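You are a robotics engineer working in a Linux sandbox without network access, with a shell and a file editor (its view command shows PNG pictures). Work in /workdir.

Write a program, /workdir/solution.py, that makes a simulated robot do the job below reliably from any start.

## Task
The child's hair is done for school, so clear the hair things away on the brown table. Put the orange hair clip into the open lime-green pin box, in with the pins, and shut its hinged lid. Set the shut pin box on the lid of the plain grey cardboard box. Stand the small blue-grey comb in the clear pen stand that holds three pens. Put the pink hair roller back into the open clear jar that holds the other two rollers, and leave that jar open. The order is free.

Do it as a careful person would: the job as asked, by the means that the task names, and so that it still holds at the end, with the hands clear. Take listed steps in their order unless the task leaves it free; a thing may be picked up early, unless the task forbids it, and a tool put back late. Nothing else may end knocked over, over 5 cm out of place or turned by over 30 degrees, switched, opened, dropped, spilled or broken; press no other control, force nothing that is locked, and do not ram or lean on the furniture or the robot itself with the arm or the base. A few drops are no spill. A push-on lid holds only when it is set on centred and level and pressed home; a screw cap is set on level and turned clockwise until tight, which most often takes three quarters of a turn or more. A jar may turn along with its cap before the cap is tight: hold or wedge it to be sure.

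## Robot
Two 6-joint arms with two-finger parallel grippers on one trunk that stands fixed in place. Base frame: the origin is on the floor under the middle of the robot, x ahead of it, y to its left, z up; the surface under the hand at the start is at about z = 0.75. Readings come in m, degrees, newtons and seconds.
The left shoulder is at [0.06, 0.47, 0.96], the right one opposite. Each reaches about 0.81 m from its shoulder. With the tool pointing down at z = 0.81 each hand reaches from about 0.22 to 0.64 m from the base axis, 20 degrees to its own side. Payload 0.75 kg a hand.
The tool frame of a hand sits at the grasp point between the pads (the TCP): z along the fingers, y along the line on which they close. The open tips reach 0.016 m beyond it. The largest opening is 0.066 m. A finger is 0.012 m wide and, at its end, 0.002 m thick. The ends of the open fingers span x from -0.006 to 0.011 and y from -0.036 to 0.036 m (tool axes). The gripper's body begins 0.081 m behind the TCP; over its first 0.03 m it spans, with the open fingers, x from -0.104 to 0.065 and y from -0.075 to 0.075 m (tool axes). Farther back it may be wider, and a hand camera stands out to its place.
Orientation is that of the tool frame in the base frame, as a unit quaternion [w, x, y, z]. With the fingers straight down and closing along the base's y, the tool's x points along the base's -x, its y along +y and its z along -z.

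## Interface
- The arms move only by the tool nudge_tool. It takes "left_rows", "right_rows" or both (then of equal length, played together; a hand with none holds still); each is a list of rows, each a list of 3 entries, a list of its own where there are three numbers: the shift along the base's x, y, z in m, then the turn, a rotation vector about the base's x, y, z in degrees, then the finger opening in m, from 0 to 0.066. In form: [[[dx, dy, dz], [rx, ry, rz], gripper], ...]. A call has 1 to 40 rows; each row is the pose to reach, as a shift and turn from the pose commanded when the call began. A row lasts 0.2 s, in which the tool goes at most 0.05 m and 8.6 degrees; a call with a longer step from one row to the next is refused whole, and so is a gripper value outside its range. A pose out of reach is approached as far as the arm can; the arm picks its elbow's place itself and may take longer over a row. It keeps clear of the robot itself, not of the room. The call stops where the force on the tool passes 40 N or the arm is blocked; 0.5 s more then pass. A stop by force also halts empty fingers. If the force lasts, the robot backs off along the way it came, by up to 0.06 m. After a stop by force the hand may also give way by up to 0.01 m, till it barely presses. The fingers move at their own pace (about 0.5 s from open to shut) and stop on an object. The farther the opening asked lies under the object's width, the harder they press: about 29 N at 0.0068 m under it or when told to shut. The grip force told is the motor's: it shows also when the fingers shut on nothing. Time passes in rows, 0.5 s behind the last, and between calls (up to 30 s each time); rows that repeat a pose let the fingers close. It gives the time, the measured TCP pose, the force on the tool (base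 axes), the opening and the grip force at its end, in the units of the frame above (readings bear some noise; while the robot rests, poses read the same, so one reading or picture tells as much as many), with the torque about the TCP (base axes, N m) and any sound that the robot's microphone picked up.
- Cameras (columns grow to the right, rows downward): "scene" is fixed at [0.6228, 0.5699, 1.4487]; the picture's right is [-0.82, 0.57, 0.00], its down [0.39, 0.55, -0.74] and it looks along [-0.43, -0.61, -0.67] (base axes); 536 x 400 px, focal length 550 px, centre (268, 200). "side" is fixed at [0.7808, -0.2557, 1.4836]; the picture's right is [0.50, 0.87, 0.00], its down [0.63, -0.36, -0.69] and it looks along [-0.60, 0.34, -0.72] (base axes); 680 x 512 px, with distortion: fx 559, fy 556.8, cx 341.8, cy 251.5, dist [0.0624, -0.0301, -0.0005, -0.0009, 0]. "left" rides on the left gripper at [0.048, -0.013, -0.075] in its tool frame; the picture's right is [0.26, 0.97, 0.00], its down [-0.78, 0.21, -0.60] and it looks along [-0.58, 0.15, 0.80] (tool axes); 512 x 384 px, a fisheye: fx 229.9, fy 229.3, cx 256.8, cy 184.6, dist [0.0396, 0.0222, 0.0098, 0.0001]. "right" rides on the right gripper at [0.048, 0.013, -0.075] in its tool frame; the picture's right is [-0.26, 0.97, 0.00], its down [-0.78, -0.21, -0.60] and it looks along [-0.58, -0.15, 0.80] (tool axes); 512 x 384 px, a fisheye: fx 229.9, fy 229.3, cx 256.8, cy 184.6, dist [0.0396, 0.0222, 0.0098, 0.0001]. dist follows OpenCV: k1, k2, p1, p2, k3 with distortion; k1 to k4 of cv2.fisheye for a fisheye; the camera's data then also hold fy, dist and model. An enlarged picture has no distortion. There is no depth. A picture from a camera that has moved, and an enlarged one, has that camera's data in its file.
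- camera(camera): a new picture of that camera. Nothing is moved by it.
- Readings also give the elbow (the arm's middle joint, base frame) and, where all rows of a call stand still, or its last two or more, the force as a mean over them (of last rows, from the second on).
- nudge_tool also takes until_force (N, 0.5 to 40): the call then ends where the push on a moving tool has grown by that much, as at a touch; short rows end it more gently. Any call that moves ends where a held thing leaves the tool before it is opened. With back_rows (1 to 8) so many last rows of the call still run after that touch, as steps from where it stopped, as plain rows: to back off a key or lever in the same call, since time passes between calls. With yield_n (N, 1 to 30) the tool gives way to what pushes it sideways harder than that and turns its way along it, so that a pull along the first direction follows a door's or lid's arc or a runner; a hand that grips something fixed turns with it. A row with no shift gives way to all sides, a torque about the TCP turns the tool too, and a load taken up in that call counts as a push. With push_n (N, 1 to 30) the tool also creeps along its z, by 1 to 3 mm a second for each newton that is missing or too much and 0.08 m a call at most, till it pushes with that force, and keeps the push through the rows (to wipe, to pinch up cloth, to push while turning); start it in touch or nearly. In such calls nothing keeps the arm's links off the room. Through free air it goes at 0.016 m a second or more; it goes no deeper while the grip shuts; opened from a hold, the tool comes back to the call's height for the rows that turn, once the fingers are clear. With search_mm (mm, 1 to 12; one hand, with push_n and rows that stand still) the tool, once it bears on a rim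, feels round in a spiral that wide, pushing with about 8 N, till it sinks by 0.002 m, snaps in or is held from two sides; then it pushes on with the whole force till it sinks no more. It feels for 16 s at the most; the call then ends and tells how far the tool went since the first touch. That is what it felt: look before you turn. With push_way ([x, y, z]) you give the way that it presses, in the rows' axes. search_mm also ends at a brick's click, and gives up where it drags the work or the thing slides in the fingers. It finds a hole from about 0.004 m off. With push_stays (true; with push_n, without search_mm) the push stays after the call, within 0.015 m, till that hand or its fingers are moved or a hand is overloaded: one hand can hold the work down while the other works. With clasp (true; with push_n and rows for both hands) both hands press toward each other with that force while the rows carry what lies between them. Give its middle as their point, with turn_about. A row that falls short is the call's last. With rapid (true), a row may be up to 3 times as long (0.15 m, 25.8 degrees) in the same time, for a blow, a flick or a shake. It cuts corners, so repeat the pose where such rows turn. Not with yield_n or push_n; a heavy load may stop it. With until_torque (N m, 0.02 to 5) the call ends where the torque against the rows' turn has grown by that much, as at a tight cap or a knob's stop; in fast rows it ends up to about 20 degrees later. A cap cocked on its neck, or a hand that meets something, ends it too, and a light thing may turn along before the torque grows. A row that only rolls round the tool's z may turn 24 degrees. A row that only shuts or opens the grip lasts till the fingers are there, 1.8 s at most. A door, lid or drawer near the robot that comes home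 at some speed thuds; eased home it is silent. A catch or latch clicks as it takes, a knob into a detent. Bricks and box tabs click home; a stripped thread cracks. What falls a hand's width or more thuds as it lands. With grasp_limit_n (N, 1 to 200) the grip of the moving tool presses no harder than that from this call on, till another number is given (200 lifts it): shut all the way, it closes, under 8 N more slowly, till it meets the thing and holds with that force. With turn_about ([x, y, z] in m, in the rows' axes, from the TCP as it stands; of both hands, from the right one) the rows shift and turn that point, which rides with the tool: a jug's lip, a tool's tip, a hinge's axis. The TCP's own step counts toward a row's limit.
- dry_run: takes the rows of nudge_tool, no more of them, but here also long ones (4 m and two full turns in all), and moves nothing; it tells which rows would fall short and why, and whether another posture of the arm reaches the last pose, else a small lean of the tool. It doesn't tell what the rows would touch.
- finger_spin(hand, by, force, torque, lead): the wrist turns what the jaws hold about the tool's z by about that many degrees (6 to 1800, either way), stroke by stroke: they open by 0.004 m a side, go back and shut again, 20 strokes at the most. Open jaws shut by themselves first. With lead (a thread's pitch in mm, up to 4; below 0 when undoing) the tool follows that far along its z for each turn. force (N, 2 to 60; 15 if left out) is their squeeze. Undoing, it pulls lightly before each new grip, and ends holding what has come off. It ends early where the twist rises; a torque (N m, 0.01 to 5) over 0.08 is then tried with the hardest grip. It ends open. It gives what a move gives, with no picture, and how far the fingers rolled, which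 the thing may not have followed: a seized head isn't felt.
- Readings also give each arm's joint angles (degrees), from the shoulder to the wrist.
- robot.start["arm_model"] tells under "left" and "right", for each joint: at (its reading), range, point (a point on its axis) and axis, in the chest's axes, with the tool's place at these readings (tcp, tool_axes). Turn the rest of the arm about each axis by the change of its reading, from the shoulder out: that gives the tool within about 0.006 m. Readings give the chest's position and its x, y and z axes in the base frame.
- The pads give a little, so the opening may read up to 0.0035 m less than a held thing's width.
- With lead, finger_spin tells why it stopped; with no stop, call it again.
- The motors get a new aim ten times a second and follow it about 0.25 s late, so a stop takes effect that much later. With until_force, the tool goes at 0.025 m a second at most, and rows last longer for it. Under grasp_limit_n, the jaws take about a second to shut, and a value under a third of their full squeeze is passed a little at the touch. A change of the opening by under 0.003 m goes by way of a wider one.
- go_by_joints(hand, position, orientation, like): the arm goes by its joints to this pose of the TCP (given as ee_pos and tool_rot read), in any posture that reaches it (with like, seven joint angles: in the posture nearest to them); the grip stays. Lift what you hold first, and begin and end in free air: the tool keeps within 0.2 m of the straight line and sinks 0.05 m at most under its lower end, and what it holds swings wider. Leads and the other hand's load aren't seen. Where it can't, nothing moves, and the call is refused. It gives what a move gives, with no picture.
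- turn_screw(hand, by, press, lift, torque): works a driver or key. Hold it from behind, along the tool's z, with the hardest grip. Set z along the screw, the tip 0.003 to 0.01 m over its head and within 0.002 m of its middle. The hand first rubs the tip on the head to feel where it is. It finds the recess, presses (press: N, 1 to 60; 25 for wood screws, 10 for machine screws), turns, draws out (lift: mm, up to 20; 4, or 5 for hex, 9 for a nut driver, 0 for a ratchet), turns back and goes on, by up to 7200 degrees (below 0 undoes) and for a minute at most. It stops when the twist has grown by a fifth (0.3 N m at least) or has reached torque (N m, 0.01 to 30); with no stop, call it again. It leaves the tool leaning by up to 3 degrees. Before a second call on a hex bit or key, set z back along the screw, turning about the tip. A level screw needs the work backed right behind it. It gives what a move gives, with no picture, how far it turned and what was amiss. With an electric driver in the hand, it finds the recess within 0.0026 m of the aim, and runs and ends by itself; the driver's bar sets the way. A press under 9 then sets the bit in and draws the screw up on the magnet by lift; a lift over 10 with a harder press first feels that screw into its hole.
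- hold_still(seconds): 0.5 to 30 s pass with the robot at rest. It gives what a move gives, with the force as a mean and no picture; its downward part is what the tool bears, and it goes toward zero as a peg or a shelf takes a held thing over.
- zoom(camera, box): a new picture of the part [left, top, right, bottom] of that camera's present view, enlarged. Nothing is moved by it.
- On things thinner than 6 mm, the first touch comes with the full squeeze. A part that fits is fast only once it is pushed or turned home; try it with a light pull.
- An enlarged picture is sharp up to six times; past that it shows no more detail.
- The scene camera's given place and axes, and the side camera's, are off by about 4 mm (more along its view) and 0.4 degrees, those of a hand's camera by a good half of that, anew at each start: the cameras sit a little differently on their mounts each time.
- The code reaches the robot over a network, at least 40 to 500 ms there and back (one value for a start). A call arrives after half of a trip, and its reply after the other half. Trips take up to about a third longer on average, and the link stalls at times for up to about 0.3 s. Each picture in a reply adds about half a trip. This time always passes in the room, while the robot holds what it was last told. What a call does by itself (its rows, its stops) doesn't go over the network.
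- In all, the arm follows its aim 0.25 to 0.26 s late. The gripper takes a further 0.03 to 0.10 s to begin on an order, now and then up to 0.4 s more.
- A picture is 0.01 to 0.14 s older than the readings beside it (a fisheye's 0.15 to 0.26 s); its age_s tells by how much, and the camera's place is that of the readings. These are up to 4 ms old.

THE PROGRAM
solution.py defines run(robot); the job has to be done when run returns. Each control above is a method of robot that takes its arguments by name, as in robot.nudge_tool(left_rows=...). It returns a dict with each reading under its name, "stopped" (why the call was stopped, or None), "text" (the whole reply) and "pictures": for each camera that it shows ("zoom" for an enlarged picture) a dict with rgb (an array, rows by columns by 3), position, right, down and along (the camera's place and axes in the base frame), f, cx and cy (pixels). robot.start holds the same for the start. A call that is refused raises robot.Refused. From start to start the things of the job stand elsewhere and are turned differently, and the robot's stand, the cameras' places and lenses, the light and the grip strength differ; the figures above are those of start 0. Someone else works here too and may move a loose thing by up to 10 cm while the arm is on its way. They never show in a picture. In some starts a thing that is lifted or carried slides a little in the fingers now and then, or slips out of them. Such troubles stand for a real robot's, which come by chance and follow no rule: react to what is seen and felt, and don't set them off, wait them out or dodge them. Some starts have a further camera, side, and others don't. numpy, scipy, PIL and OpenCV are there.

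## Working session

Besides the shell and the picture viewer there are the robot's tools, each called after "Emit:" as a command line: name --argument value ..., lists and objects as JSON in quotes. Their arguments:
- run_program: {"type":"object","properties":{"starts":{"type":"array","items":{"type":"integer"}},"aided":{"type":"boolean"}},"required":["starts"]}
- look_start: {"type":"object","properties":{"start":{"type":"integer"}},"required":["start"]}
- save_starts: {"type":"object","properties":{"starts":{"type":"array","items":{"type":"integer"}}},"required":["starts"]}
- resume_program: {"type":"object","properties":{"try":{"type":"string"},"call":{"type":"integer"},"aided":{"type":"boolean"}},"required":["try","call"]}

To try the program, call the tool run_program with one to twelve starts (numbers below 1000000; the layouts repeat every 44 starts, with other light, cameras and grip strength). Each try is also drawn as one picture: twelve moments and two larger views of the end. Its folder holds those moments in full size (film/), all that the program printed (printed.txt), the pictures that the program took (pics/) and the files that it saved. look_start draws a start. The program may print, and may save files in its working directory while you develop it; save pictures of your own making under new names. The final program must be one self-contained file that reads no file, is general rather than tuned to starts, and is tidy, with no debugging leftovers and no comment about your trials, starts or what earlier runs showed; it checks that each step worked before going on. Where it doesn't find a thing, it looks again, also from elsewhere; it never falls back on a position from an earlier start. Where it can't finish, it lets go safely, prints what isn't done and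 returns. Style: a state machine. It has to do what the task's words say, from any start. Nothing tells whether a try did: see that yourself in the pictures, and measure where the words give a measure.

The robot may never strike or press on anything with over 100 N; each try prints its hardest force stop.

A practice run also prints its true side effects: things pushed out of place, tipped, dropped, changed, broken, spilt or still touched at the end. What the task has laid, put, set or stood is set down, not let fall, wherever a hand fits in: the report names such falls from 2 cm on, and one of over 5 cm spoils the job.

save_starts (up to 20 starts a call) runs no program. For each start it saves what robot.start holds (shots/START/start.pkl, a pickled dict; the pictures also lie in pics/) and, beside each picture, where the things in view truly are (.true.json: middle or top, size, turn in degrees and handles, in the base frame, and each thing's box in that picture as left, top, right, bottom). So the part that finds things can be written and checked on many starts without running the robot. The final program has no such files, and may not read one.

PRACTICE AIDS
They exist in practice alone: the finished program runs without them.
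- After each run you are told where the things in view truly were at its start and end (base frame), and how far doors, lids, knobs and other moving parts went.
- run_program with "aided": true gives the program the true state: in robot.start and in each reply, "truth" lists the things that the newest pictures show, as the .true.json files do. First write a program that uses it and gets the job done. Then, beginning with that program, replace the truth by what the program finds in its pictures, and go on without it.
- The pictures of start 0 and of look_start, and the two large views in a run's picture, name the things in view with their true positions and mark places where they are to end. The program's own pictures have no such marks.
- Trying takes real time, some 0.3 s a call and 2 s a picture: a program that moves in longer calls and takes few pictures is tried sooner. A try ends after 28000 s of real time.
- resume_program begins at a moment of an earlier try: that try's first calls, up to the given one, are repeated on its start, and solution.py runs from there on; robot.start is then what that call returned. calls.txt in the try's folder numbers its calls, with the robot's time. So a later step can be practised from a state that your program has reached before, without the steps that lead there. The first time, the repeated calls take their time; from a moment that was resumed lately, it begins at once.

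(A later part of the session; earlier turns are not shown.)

View /workdir/v/a.png

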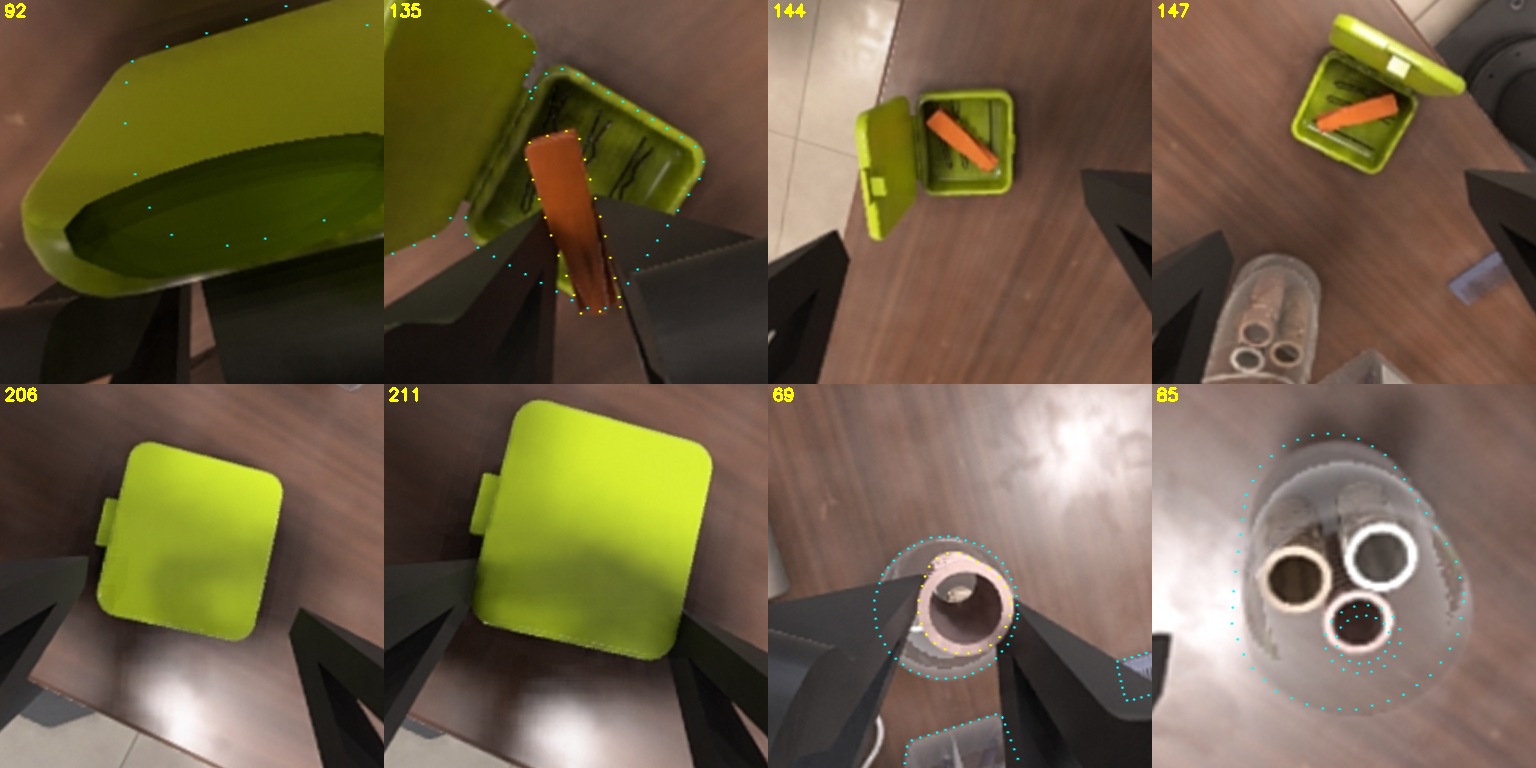

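```bash
cd /workdir; wc -l src/*.py; cat src/10_base.py src/20_view.py src/30_arm.py
```

```text
  116 src/10_base.py
  244 src/20_view.py
  260 src/30_arm.py
  142 src/40_things.py
  168 src/50_sight.py
  284 src/60_plan.py
  181 src/70_scene.py
  440 src/80_job.py
 1835 total
import copy
import itertools
from collections import Counter, namedtuple

import cv2
import numpy as np
from scipy.ndimage import binary_fill_holes, gaussian_filter1d, minimum_filter1d
from scipy.spatial import cKDTree
from scipy.spatial.transform import Rotation

TABLE = 0.75
UP = np.array([0.0, 0.0, 1.0])
DOWNWARD = np.diag([-1.0, 1.0, -1.0])
RAD = np.pi / 180


class Trouble(Exception):
    """A step did not work out; the state machine decides what to try next."""


# ---------------------------------------------------------------- geometry

def turn(axis, angle):
    """Rotation matrices about coordinate axis 0, 1 or 2, for any array of angles."""
    angle = np.asarray(angle, float)
    i, j = (axis + 1) % 3, (axis + 2) % 3
    R = np.zeros(angle.shape + (3, 3))
    R[..., axis, axis] = 1
    R[..., i, i] = R[..., j, j] = np.cos(angle)
    R[..., j, i] = np.sin(angle)
    R[..., i, j] = -R[..., j, i]
    return R


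def from_rotvec(v):
    return Rotation.from_rotvec(v).as_matrix()


def to_rotvec(R):
    return Rotation.from_matrix(R).as_rotvec()


def wrap(angle):
    return (angle + np.pi) % (2 * np.pi) - np.pi


def norm(v):
    return np.linalg.norm(v, axis=-1)


def unit(v):
    return v / (norm(v)[..., None] + 1e-12)


def blur(image, sigma):
    return cv2.GaussianBlur(image, (0, 0), sigma)


def grid(*axes):
    """Every combination of the given values, one a row."""
    return np.stack(np.meshgrid(*axes, indexing="ij"), -1).reshape(-1, len(axes)).astype(float)


class Pose:
    """A rigid transform, or an array of them."""

    def __init__(self, p=(0, 0, 0), R=np.eye(3)):
        p, R = np.asarray(p, float), np.asarray(R, float)
        shape = np.broadcast_shapes(p.shape[:-1], R.shape[:-2])
        self.p, self.R = np.broadcast_to(p, shape + (3,)), np.broadcast_to(R, shape + (3, 3))

    def __matmul__(self, other):
        return Pose(self.p + (self.R @ other.p[..., None])[..., 0], self.R @ other.R)

    def __getitem__(self, index):
        return Pose(self.p[index], self.R[index])

    def __len__(self):
        return len(self.p)

    def inv(self):
        R = self.R.swapaxes(-1, -2)
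        return Pose(-(R @ self.p[..., None])[..., 0], R)

    def apply(self, points):
        return points @ self.R.swapaxes(-1, -2) + self.p[..., None, :]

    def shifted(self, by):
        return Pose(self.p + by, self.R)

    def nudged(self, step):
        """Shifted by step[:3] and turned about its own origin by the rotation vector step[3:]."""
        return Pose(self.p + step[..., :3], from_rotvec(step[..., 3:]) @ self.R)

    def step_to(self, other):
        return np.concatenate([other.p - self.p, to_rotvec(other.R @ self.R.swapaxes(-1, -2))], -1)

    @property
    def yaw(self):
        return np.arctan2(self.R[..., 1, 0], self.R[..., 0, 0])


def standing(x, y, yaw=0.0, z=TABLE):
    return Pose(np.stack(np.broadcast_arrays(x, y, z), -1), turn(2, yaw))


def upright(pose):
    return abs(pose.R[2, 2]) > 0.7


def kalman(x, P, H, innovation, noise):
    gain = P @ H.T @ np.linalg.inv(H @ P @ H.T + noise)
    P = P - gain @ H @ P
    return x + gain @ innovation, (P + P.T) / 2


# ---------------------------------------------------------------- pictures

class View:
    """A picture with its lens and its camera's pose."""

    def __init__(self, picture):
        self.rgb = picture["rgb"]
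        u, _, vt = np.linalg.svd(np.array([picture[k] for k in ("right", "down", "along")], float).T)
        self.pose = Pose(picture["position"], u @ vt)
        self.f = np.array([picture["f"], picture.get("fy", picture["f"])], float)
        self.c = np.array([picture["cx"], picture["cy"]], float) - 0.5
        self.lens = picture.get("model")
        self.k = np.array(picture.get("dist", ()), float)
        self.hidden = np.zeros(self.rgb.shape[:2], np.uint8)
        self.wood = None
        self.cues = {}

    def at(self, pose):
        view = copy.copy(self)
        view.pose = pose
        return view

    def pixels(self, X):
        """Pixels of points given in the camera's frame."""
        if self.lens == "fisheye":
            r = np.hypot(X[..., 0], X[..., 1]) + 1e-12
            t = np.minimum(np.arctan2(r, X[..., 2]), 1.6)
            u = X[..., :2] * (t * np.polyval(np.r_[self.k[::-1], 1], t * t) / r)[..., None]
        else:
            u = X[..., :2] / np.maximum(X[..., 2:], 1e-4)
            if self.lens:
                k1, k2, p1, p2, k3 = self.k
                x, y = np.clip(u[..., 0], -1.2, 1.2), np.clip(u[..., 1], -1.2, 1.2)
                r2 = x * x + y * y
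                g = 1 + r2 * (k1 + r2 * (k2 + r2 * k3))
                u = np.stack([x * g + 2 * p1 * x * y + p2 * (r2 + 2 * x * x),
                              y * g + p1 * (r2 + 2 * y * y) + 2 * p2 * x * y], -1)
        return u * self.f + self.c

    def project(self, points):
        return self.pixels((points - self.pose.p) @ self.pose.R)

    def sample(self, image, points):
        """The image's values where a 2-d array of world points is seen, zero outside it."""
        px = np.clip(self.project(points), -1e4, 1e4).astype(np.float32)
        return cv2.remap(image, px[..., 0], px[..., 1], cv2.INTER_LINEAR)

    def hide(self, points):
        """Marks the outline of these points as covered."""
        px = self.project(points[(points - self.pose.p) @ self.pose.R[:, 2] > 0.002])
        if len(px) > 2:
            cv2.fillConvexPoly(self.hidden, cv2.convexHull(np.int32(np.clip(px, -3000, 3000))), 1)
        self.cues.pop(View.shown, None)

    def find_wood(self):
        """The table's typical colour in this picture, against which all colours are judged."""
        spots = grid(np.arange(0.25, 0.7, 0.006), np.arange(-0.3, 0.4, 0.006), [TABLE]).reshape(75, -1, 3)
        colours = self.sample(blur(self.rgb, 1) * (1 - self.hidden[..., None]), spots).reshape(-1, 3)
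        colours = np.float32(colours[colours.min(1) > 25])
        self.wood = np.float32([125, 97, 82])
        if len(colours) > 50:
            by_redness = colours[np.argsort(colours[:, 0] / colours[:, 1])]
            self.wood = np.median(by_redness[int(0.55 * len(colours)):int(0.85 * len(colours))], 0)

    def relative(self, smooth=0.6):
        """Red, green and blue, each relative to the table's."""
        if self.wood is None:
            self.find_wood()
        return (blur(self.rgb.astype(np.float32), smooth) + 1) / self.wood

    def tones(self, smooth=0.6):
        """Log brightness, red over green and green over blue."""
        L = np.log(self.relative(smooth))
        return L.mean(-1), L[..., 0] - L[..., 1], L[..., 1] - L[..., 2]

    def shown(self):
        return 1 - cv2.dilate(self.hidden, np.ones((3, 3), np.uint8))

    def cue(self, function):
        """A function of the whole picture, worked out once."""
        if function not in self.cues:
            self.cues[function] = np.float32(function(self))
        return self.cues[function]

    def bare(self):
        """Pixels that look like the bare table."""
        light, rg, gb = self.tones()
        return (light > -0.55) & (light < 0.45) & (rg > -0.16) & (rg < 0.22) & (np.abs(gb) < 0.15) & (self.hidden == 0)


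class TableMap:
    """A top view of the table's wood grain; matching a picture to it tells where its camera truly is."""

    ORIGIN = np.array([0.1, -0.55])
    SHAPE = (850, 1200)
    CELL = 0.001

    def __init__(self):
        self.total = np.zeros(self.SHAPE, np.float32)
        self.weight = np.zeros(self.SHAPE, np.float32)
        self.grain = np.zeros(self.SHAPE, np.float32)
        self.top = np.zeros(self.SHAPE, np.uint8)
        self.random = np.random.default_rng(0)

    def _window(self, view):
        height = view.pose.p[2] - TABLE
        middle = view.pose.p[:2] + view.pose.R[:2, 2] * height
        reach = min(0.1 + 1.2 * height, 0.3 + 0.15 * height)
        low, high = (np.clip((middle + s * reach - self.ORIGIN) / self.CELL, lo, np.array(self.SHAPE) - 60 + lo)
                     .astype(int) // 2 * 2 for s, lo in ((-1, 0), (1, 60)))
        return slice(low[0], high[0]), slice(low[1], high[1])

    @staticmethod
    def _texture(view):
        bare = cv2.erode(view.bare().astype(np.uint8), np.ones((3, 3), np.uint8), borderValue=0)
        grey = np.log(view.rgb.astype(np.float32) @ np.float32([0.4, 0.45, 0.15]) + 5)
        return np.dstack([grey, bare.astype(np.float32)])

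    def _flatten(self, view, texture, window):
        """The picture's grain on the map's cells: band-passed, of even contrast, with its weight."""
        xs, ys = (self.ORIGIN[i] + self.CELL * np.arange(window[i].start, window[i].stop) for i in (0, 1))
        points = grid(xs, ys, [TABLE]).reshape(len(xs), len(ys), 3)
        grey, bare = view.sample(texture, points).transpose(2, 0, 1)
        footprint = ((points - view.pose.p) ** 2).sum(-1) / (view.pose.p[2] - TABLE) / view.f[0]
        mask = ((bare > 0.99) & (footprint < 0.004)).astype(np.float32)
        wide = blur(mask, 5)
        grain = blur(grey * mask, 1) / (blur(mask, 1) + 1e-4) - blur(grey * mask, 5) / (wide + 1e-4)
        mask *= wide > 0.5
        contrast = np.sqrt(blur(grain * grain * mask, 7.5) / (blur(mask, 7.5) + 1e-4) + 0.008 ** 2)
        weight = (mask / (1 + (footprint / 0.0018) ** 2)).astype(np.float32)
        return (np.clip(grain / contrast, -3, 3) * mask).astype(np.float32), weight, points

    def add(self, view):
        grain, weight, points = self._flatten(view, self._texture(view), tuple(slice(0, n) for n in self.SHAPE))
        brown = view.sample(np.float32(view.bare() & (view.tones(1.5)[1] > -0.07)), points) > 0.9
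        brown = cv2.morphologyEx(np.uint8(brown & (weight > 0)), cv2.MORPH_OPEN, np.ones((13, 13), np.uint8))
        _, labels, stats, _ = cv2.connectedComponentsWithStats(brown)
        if len(stats) < 2:
            return
        large = np.isin(labels, 1 + np.flatnonzero(stats[1:, 4] > 0.25 * stats[1:, 4].max()))
        top = cv2.fillConvexPoly(np.zeros(self.SHAPE, np.uint8), cv2.convexHull(cv2.findNonZero(np.uint8(large))), 1)
        cv2.fillConvexPoly(self.top, cv2.convexHull(cv2.findNonZero(self.top | top)), 1)
        weight *= cv2.erode(top, np.ones((7, 7), np.uint8))
        self.total += grain * weight
        self.weight += weight
        self.grain = self.total / (self.weight + 0.1)

    def covers(self, spots, margin):
        """Which spots lie on the table's top, that far from its edge."""
        inside = cv2.distanceTransform(self.top, cv2.DIST_L2, 3) * self.CELL
        i, j = np.clip((spots - self.ORIGIN) / self.CELL, 0, np.array(self.SHAPE) - 1).astype(int).T
        return inside[i, j] > margin

    def _search(self, view, texture, spread):
        """The likeliest camera pose, from the match scores of many small patches."""
        window = self._window(view)
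        grain, weight, points = (a[::2, ::2] for a in self._flatten(view, texture, window))
        half, far = 10, 28
        padded = np.pad(self.grain[::2, ::2], far + half)
        scores, centres = [], []
        for i in range(half, grain.shape[0] - half, half + 2):
            for j in range(half, grain.shape[1] - half, half + 2):
                patch = np.s_[i - half:i + half + 1, j - half:j + half + 1]
                if (weight[patch] > 0).mean() < 0.5:
                    continue
                a, b, size = window[0].start // 2 + i, window[1].start // 2 + j, 2 * (far + half) + 1
                score = cv2.matchTemplate(padded[a:a + size, b:b + size], grain[patch] * weight[patch], cv2.TM_CCORR)
                score[[0, -1]] = score[:, [0, -1]] = 0
                scores.append(cv2.resize(score, None, fx=2, fy=2, interpolation=cv2.INTER_CUBIC))
                centres.append(points[i, j])
        if len(scores) < 8:
            return view.pose
        scores, centres = np.array(scores), np.float32(centres)
        rays = np.float32(centres - view.pose.p).T

        def rate(steps):
            d = np.float32(from_rotvec(steps[:, 3:])) @ rays
            eye = np.float32(view.pose.p + steps[:, :3])
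            run = (TABLE - eye[:, 2:]) / np.minimum(d[:, 2], -1e-3)
            u, v = (np.clip((eye[:, k:k + 1] + d[:, k] * run - centres[:, k]) / self.CELL + 2 * far + 1,
                            0, 4 * far + 1).astype(np.int32) for k in (0, 1))
            return scores[np.arange(len(scores)), u, v].sum(1)

        tries = 6 if np.trace(spread[3:, 3:]) > (1.5 * RAD) ** 2 else 1
        steps = self.random.multivariate_normal(np.zeros(6), spread, (tries, 5000))
        rating, steps = np.concatenate([rate(s) for s in steps]), steps.reshape(-1, 6)
        height = view.pose.p[2] - TABLE
        for keep, kids, scale in ((50 * tries, 20, 1), (25 * tries, 30, 0.7), (10 * tries, 50, 0.4), (10, 100, 0.2)):
            steps = steps[np.argsort(-rating)[:keep]]
            noise = self.random.normal(size=(keep, kids, 6)) * [0.002, 0.002, 0.003, 0.012, 0.012, 0.012] * scale
            noise[..., :2] += noise[..., [4, 3]] * [0.9 * height, -0.9 * height]
            noise[:, 0] = 0
            steps = steps[:, None] + noise
            rating = rate(steps.reshape(-1, 6)).reshape(keep, kids)
            steps, rating = steps[np.arange(keep), rating.argmax(1)], rating.max(1)
        return view.pose.nudged(steps[rating.argmax()])

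    def _align(self, view, texture):
        """Dense alignment; gives the pose, its covariance and how well the grain agrees."""
        window = self._window(view)
        known, trust = self.grain[window], self.weight[window] / (self.weight[window] + 0.3)
        for _ in range(6):
            grain, weight, points = self._flatten(view, texture, window)
            agree = blur(grain * known, 8) / np.sqrt(blur(grain * grain, 8) * blur(known * known, 8) + 1e-3)
            both = cv2.erode((weight * trust > 0).astype(np.uint8), np.ones((3, 3), np.uint8))
            w = weight * trust * both * np.clip(agree, 0, 1) ** 2
            use = w > 0.01
            use[1::2] = False
            if use.sum() < 1000:
                return view.pose, None, 0.0
            d, w = points[use] - view.pose.p, w[use][:, None]

            def slopes(image):
                gx, gy = (g[use] / self.CELL for g in np.gradient(image))
                g = np.stack([gx, gy, -(gx * d[:, 0] + gy * d[:, 1]) / d[:, 2]], -1)
                return np.hstack([g, np.cross(d, g)])

            A, B = slopes(known), slopes(grain)
            H = (A * w).T @ B
            H = (H + H.T) / 2
            if np.linalg.eigvalsh(H)[0] <= 0:
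                return view.pose, None, 0.0
            step = np.linalg.solve(H, ((A + B) / 2 * w).T @ (grain - known)[use])
            view = view.at(view.pose.nudged(step))
            if norm(step[:3]) < 2e-4 and norm(step[3:]) < 1e-3:
                break
        w = weight * (trust > 0.2)
        match = (grain * known * w).sum() / np.sqrt((grain * grain * w).sum() * (known * known * w).sum() + 1e-9)
        return view.pose, 4 * np.linalg.inv(H), match

    def locate(self, view, spread):
        """The camera's true pose and its covariance, or None where the grain doesn't match."""
        texture = self._texture(view)
        best = (None, None, 0.45)
        for widen in (1.5, 2.5, 4):
            floor = np.diag([0.001 ** 2] * 3 + [(0.3 * RAD) ** 2] * 3)
            found = self._align(view.at(self._search(view, texture, widen * (spread + floor))), texture)
            if found[2] > best[2]:
                best = found
            if best[2] > 0.6:
                break
        return None if best[0] is None else best[:2]


# ---------------------------------------------------------------- arms

# A hand's frame has the tool's axes and its origin midway between the fingertips.
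TIPS = Pose([0.003, 0, 0.016])
FULLY_OPEN, SQUEEZE = 0.066, 20

# A finger by distance from its tip: half its width, and its inner and outer face beyond half the opening.
FINGER = np.array([[0.0, 0.0052, 0.0, 0.0023], [0.01, 0.0083, 0.0007, 0.007], [0.03, 0.0145, 0.002, 0.0165],
                   [0.05, 0.0205, 0.003, 0.025], [0.062, 0.026, 0.003, 0.027], [0.1, 0.026, 0.003, 0.027]])
TIP_OUTLINE = np.array([[0.0109, 0.0166, -0.03], [0.0052, 0.0023, 0], [0.0052, 0, 0], [-0.0045, 0, 0],
                        [-0.0147, 0.0027, -0.03]])


class Arm:
    """One arm: its kinematics, what its joints' friction does, and how far its readings are off."""

    def __init__(self, robot, name):
        self.robot, self.name = robot, name
        model = robot.start["arm_model"][name]
        point = np.array(model["point"])
        self.shoulder = point[1] + robot.start["chest position"]
        upper = point[3] - point[1]
        self.lengths = norm(upper), norm(point[5] - point[3]), norm(np.array(model["tcp"]) - point[5])
        self.crook = np.arctan2(norm(upper[:2]), upper[2]) - model["at"][1] * RAD
        low, high = np.array(model["range"])[[0, 1, 3, 4, 5, 6]].T
        self.low = np.maximum(low + 4, [-180, -180, 26, -180, 12, -180]) * RAD
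        self.high = (high - [4, 2.5, 25, 4, 4, 4]) * RAD
        self.clicked = False
        self.read(robot.start)
        self.asked = min(self.opening, FULLY_OPEN)
        self.mount = (self.reading @ TIPS).inv() @ View(robot.start["pictures"][name]).pose

        # Friction: a joint's aim leads it the way it last moved, and must cross a dead band to turn it round.
        self.band = np.array([0.14, 1.05, 0.5, 0.15, 0.25, 0.15]) * RAD
        self._assume_rest(np.array([0, 0.6, 0, 0, 0, 0]))

        # Joint offsets (6), the map's frame against the base (6), the camera's mount (6), sag (2).
        self.errors = np.zeros(20)
        self.error_cov = np.diag(np.r_[[3 * RAD] * 6, [0.006] * 3, [0.4 * RAD] * 3,
                                       [0.0025] * 3, [0.25 * RAD] * 3, [1.5 * RAD] * 2] ** 2)
        tcp = self._slopes(lambda e: self.true_pose(self.q, e))[:3] * (np.arange(20) < 6)
        self.errors, self.error_cov = kalman(self.errors, self.error_cov, tcp, np.zeros(3), 0.006 ** 2 * np.eye(3))

    def read(self, reply):
        w, x, y, z = reply[self.name + "_tool_rot"]
        self.reading = Pose(reply[self.name + "_ee_pos"], Rotation.from_quat([x, y, z, w]).as_matrix())
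        self.q = self.inverse(self.reading)
        self.opening = reply[self.name + "_opening"]
        self.clicked = self.clicked or "click" in str(reply.get("heard"))

    # Kinematics of the TCP, in the robot's own frame.

    def _links(self, q):
        swing = turn(2, q[..., 0])
        upper, fore = swing @ turn(1, q[..., 1] + self.crook), swing @ turn(1, q[..., 1] + q[..., 2])
        return upper, fore, fore @ turn(2, q[..., 3]) @ turn(1, q[..., 4]) @ turn(2, q[..., 5])

    def forward(self, q):
        links = self._links(q)
        return Pose(self.shoulder + sum(n * M[..., 2] for n, M in zip(self.lengths, links)), links[2])

    def skeleton(self, q):
        """Shoulder, elbow, wrist and TCP."""
        steps = [n * M[..., 2] for n, M in zip(self.lengths, self._links(q))]
        return self.shoulder + np.cumsum(np.stack([0 * steps[0]] + steps, -2), -2)

    def inverse(self, pose):
        a, b, c = self.lengths
        wrist = pose.p - c * pose.R[..., 2] - self.shoulder
        bend = np.arccos(np.clip((norm(wrist) ** 2 - a * a - b * b) / (2 * a * b), -1, 1))
        lean = np.arctan2(norm(wrist[..., :2]), wrist[..., 2]) - np.arctan2(b * np.sin(bend), a + b * np.cos(bend))
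        swing = np.arctan2(wrist[..., 1], wrist[..., 0])
        W = (turn(2, swing) @ turn(1, lean + bend)).swapaxes(-1, -2) @ pose.R
        return np.stack([swing, lean - self.crook, bend + self.crook, np.arctan2(W[..., 1, 2], W[..., 0, 2]),
                         np.arccos(np.clip(W[..., 2, 2], -1, 1)), np.arctan2(W[..., 2, 1], -W[..., 2, 0])], -1)

    def slack(self, q):
        """How far the joints are from their limits, a straight elbow and a straight wrist; below 0 is out."""
        return np.minimum(q - self.low, self.high - q).min(-1)

    # The hand's true pose, in the map's frame.

    def _load(self, q):
        """Gravity's pull on each joint, about 1 in a middling posture."""
        upper, fore = np.sin(q[..., 1] + self.crook), np.sin(q[..., 1] + q[..., 2])
        return np.stack(np.broadcast_arrays(0, upper + 0.6 * fore, fore, 0, 0, 0), -1)

    def _offsets(self, q, errors):
        return errors[:6] + (self._load(q) - 1) * np.r_[0, errors[18:], 0, 0, 0]

    @staticmethod
    def _map_frame(errors):
        middle = Pose([0.45, 0, TABLE])
        return middle.nudged(errors[6:12]) @ middle.inv()

    def true_pose(self, q, errors=None):
        errors = self.errors if errors is None else errors
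        return self._map_frame(errors) @ self.forward(q + self._offsets(q, errors)) @ TIPS

    def joints_for(self, pose):
        q = self.inverse(self._map_frame(self.errors).inv() @ pose @ TIPS.inv())
        return q - self._offsets(q, self.errors)

    def raised(self, q, rise, slant=0):
        """Joint positions on the hand's way up, at first on a slant, as nearly as the joints allow."""
        heights = np.linspace(0, rise, 2 + int(rise / 0.014))[:, None]
        path = self.joints_for(self.true_pose(q).shifted(heights * UP + np.minimum(heights, 0.05) * slant))
        path = np.where(np.abs(path - q).max(0) < 1.2, path, q)
        return np.clip(path, np.minimum(self.low, q), np.maximum(self.high, q))

    @property
    def pose(self):
        return self.true_pose(self.q)

    def lens_pose(self, errors=None):
        """The camera's pose in the hand's frame."""
        return self.mount.nudged((self.errors if errors is None else errors)[12:18])

    def _camera(self, errors):
        return self.true_pose(self.q, errors) @ self.lens_pose(errors)

    def _slopes(self, pose_of):
        here = pose_of(self.errors)
        return np.array([here.step_to(pose_of(self.errors + e)) for e in 1e-5 * np.eye(20)]).T / 1e-5

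    def hide_in(self, view):
        """Marks what this arm covers in a fixed camera's picture."""
        joints, cube = self.skeleton(self.q), grid(*[[-1, 1]] * 3)
        for a, b in zip(joints[:2], joints[1:]):
            view.hide(np.vstack([a + 0.05 * cube, b + 0.05 * cube]))
        view.hide(self.pose.apply(np.vstack([cube * [0.085, 0.075, 0.05] + [-0.03, 0, -0.15],
                                             cube * [0.015, 0.045, 0.005], cube * 0.04 + [0, 0, -0.22]])))

    def hide_fingers(self, view):
        """Marks what the fingers and their rail cover in this hand's own picture."""
        own = view.at(self.lens_pose())
        back, half, inner, outer = np.array([np.interp(np.arange(0, 0.1, 0.005), FINGER[:, 0], c) for c in FINGER.T])
        for side in (-1, 1):
            own.hide(np.vstack([np.stack([s * (x + 0.0004), side * (self.opening / 2 + y), 0.0004 - back], -1)
                                for s in (-1, 1) for x, y in ((half, inner), (0.003 + 0.55 * half, outer))]))
        rows, columns = np.indices(view.hidden.shape)
        view.hidden[(rows > 0.8 * len(rows)) | (np.hypot(columns - view.c[0], rows - view.c[1]) > 1.1 * view.f[0])] = 1

    def find_fingertips(self, views):
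        """Learns how the camera sits on its mount from the outline of the fully open fingers."""
        red, _, blue = np.mean([v.rgb for v in views], 0, dtype=np.float32).transpose(2, 0, 1)
        backdrop = blur(np.minimum(red + 1.5 * np.abs(red - blue), 190), 0.7)
        own, shift = views[0].at(self.lens_pose()), np.zeros(3)
        for span, count in ((0.007, 19), (0.001, 7), (0.0003, 7)):
            shifts = shift + grid(*[np.linspace(-span, span, count)] * 3)
            contrast = 0
            for side, (start, points) in itertools.product((1, -1), ((0, 16), (2, 6), (3, 16))):
                ends = (TIP_OUTLINE[start:start + 2] + [0, FULLY_OPEN / 2, 0]) * [1, side, 1]
                px = np.float32(own.project(np.linspace(*ends, points + 2)[1:-1] - shifts[:, None]))
                out = np.float32(side * unit(px[:, -1:] - px[:, :1])[..., ::-1] * [-1, 1])
                outside, inside = (cv2.remap(backdrop, px + s * out, None, cv2.INTER_LINEAR) for s in (1, -1))
                contrast = contrast + (outside - inside).sum(1)
            shift = shifts[contrast.argmax()]
        H = self._slopes(lambda e: self.lens_pose(e).inv())[:3]
        self.errors, self.error_cov = kalman(self.errors, self.error_cov, H, -shift @ own.pose.R,
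                                             0.0004 ** 2 * np.eye(3))

    def locate(self, view, table):
        """Finds the true pose of this hand's picture on the map and learns the arm's errors from it."""
        self.reading = view.pose @ (TIPS @ self.mount).inv()
        self.q = self.inverse(self.reading)
        self.hide_fingers(view)
        H, before = self._slopes(self._camera), self.errors
        found = table.locate(view.at(self._camera(before)), H @ self.error_cov @ H.T)
        if found:
            noise = found[1] + np.diag([0.0002 ** 2] * 3 + [(0.06 * RAD) ** 2] * 3)
            for _ in range(2):
                H = self._slopes(self._camera)
                miss = self._camera(self.errors).step_to(found[0]) + H @ (self.errors - before)
                self.errors, cov = kalman(before, self.error_cov, H, miss, noise)
            self.error_cov = cov
        view.pose = self._camera(self.errors)
        return found is not None

    # Moving.

    def _without_droop(self, q):
        return q - self._load(q) * np.array([0, 1.2, 0.4, 0, 0, 0]) * RAD

    def _assume_rest(self, way):
        self.way, self.lead = way, way * self.band
        self.aim = self.forward(self._without_droop(self.q) + self.lead)

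    def _send(self, aims, **options):
        """Plays the joints' aims as rows, in as many calls as that takes; gives why it stopped, if it did."""
        poses = self.forward(np.array(aims))
        index = 0
        while index < len(poses):
            rows, last = [], np.zeros(6)
            while index < len(poses) and len(rows) < 36 and norm(last[3:]) < 110 * RAD:
                step = self.aim.step_to(poses[index])
                parts = int(max(norm(step[:3] - last[:3]) / 0.048, norm(step[3:] - last[3:]) / (8.2 * RAD))) + 1
                rows += list(np.linspace(last, step, parts + 1)[1:])
                last, index = step, index + 1
            rows = [[r[:3].tolist(), (r[3:] / RAD).tolist(), self.asked] for r in rows]
            reply = self.robot.nudge_tool(**{self.name + "_rows": rows}, **options)
            self.read(reply)
            self.aim = poses[index - 1]
            if reply["stopped"]:
                return reply["stopped"]
        return None

    def follow(self, path, touching=False):
        """Runs through joint positions, with the aims leading by as much as friction holds the joints back."""
        start = self.q
        way, last, aims = self.way, start, []
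        for q in path:
            moves = np.abs(q - last) > 0.05 * RAD
            way, last = np.where(moves, np.sign(q - last), way), np.where(moves, q, last)
            aims.append(self._without_droop(q) + self.lead + (way - self.way) * self.band)
        stopped = self._send(aims)
        travel = np.abs(self.q - start)
        self.error_cov[range(6), range(6)] += (0.12 * RAD) ** 2 * np.minimum(travel / (15 * RAD), 3)
        self.error_cov[range(6, 9), range(6, 9)] += 0.0004 ** 2 * min(travel.max() / (15 * RAD), 3)
        if stopped:
            self._assume_rest(np.zeros(6))
            raise Trouble(f"the {self.name} arm stopped: {stopped}")
        self.way, self.lead = way, aims[-1] - self._without_droop(path[-1] if touching else self.q)

    def line_to(self, goal, speed=0.012):
        """The joint positions along a straight line; speed is in metres a row."""
        step = self.pose.step_to(goal)
        count = int(max(norm(step[:3]) / speed, norm(step[3:]) / (5 * RAD))) + 1
        return self.joints_for(self.pose.nudged(np.linspace(0, 1, count + 1)[1:, None] * step))

    def move(self, goal, speed=0.012, within=None, touching=False):
        """Goes straight to the goal; with within, corrects until it is that near, height counting half."""
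        path = self.line_to(goal, speed)
        if self.slack(path).min() < min(-2 * RAD, self.slack(self.q) - RAD):
            raise Trouble(f"the {self.name} arm can't reach along that line")
        self.follow(path, touching)
        for _ in range(4 if within else 0):
            if norm((goal.p - self.pose.p) * [1, 1, 0.5]) < within:
                break
            self.follow(self.line_to(goal, 0.002))

    def grip(self, opening):
        """Sets the fingers and waits for them; gives the opening that they reach."""
        self.asked = float(np.clip(opening, 0, FULLY_OPEN))
        rows = [[[0, 0, 0], [0, 0, 0], self.asked]] * 3
        self.read(self.robot.nudge_tool(**{self.name + "_rows": rows}, grasp_limit_n=SQUEEZE))
        return self.opening

    def open(self):
        if self.asked < FULLY_OPEN:
            self.grip(FULLY_OPEN)

    def touch_down(self, farthest):
        """Sinks in short moves until the hand or its load bears on something; tells whether it does."""
        start = self.pose
        for depth in np.arange(0.003, farthest, 0.003):
            self.move(start.shifted(-depth * UP), 0.003, touching=True)
            if self.pose.p[2] > start.p[2] - depth + 0.0028:
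                return True
        return False
```

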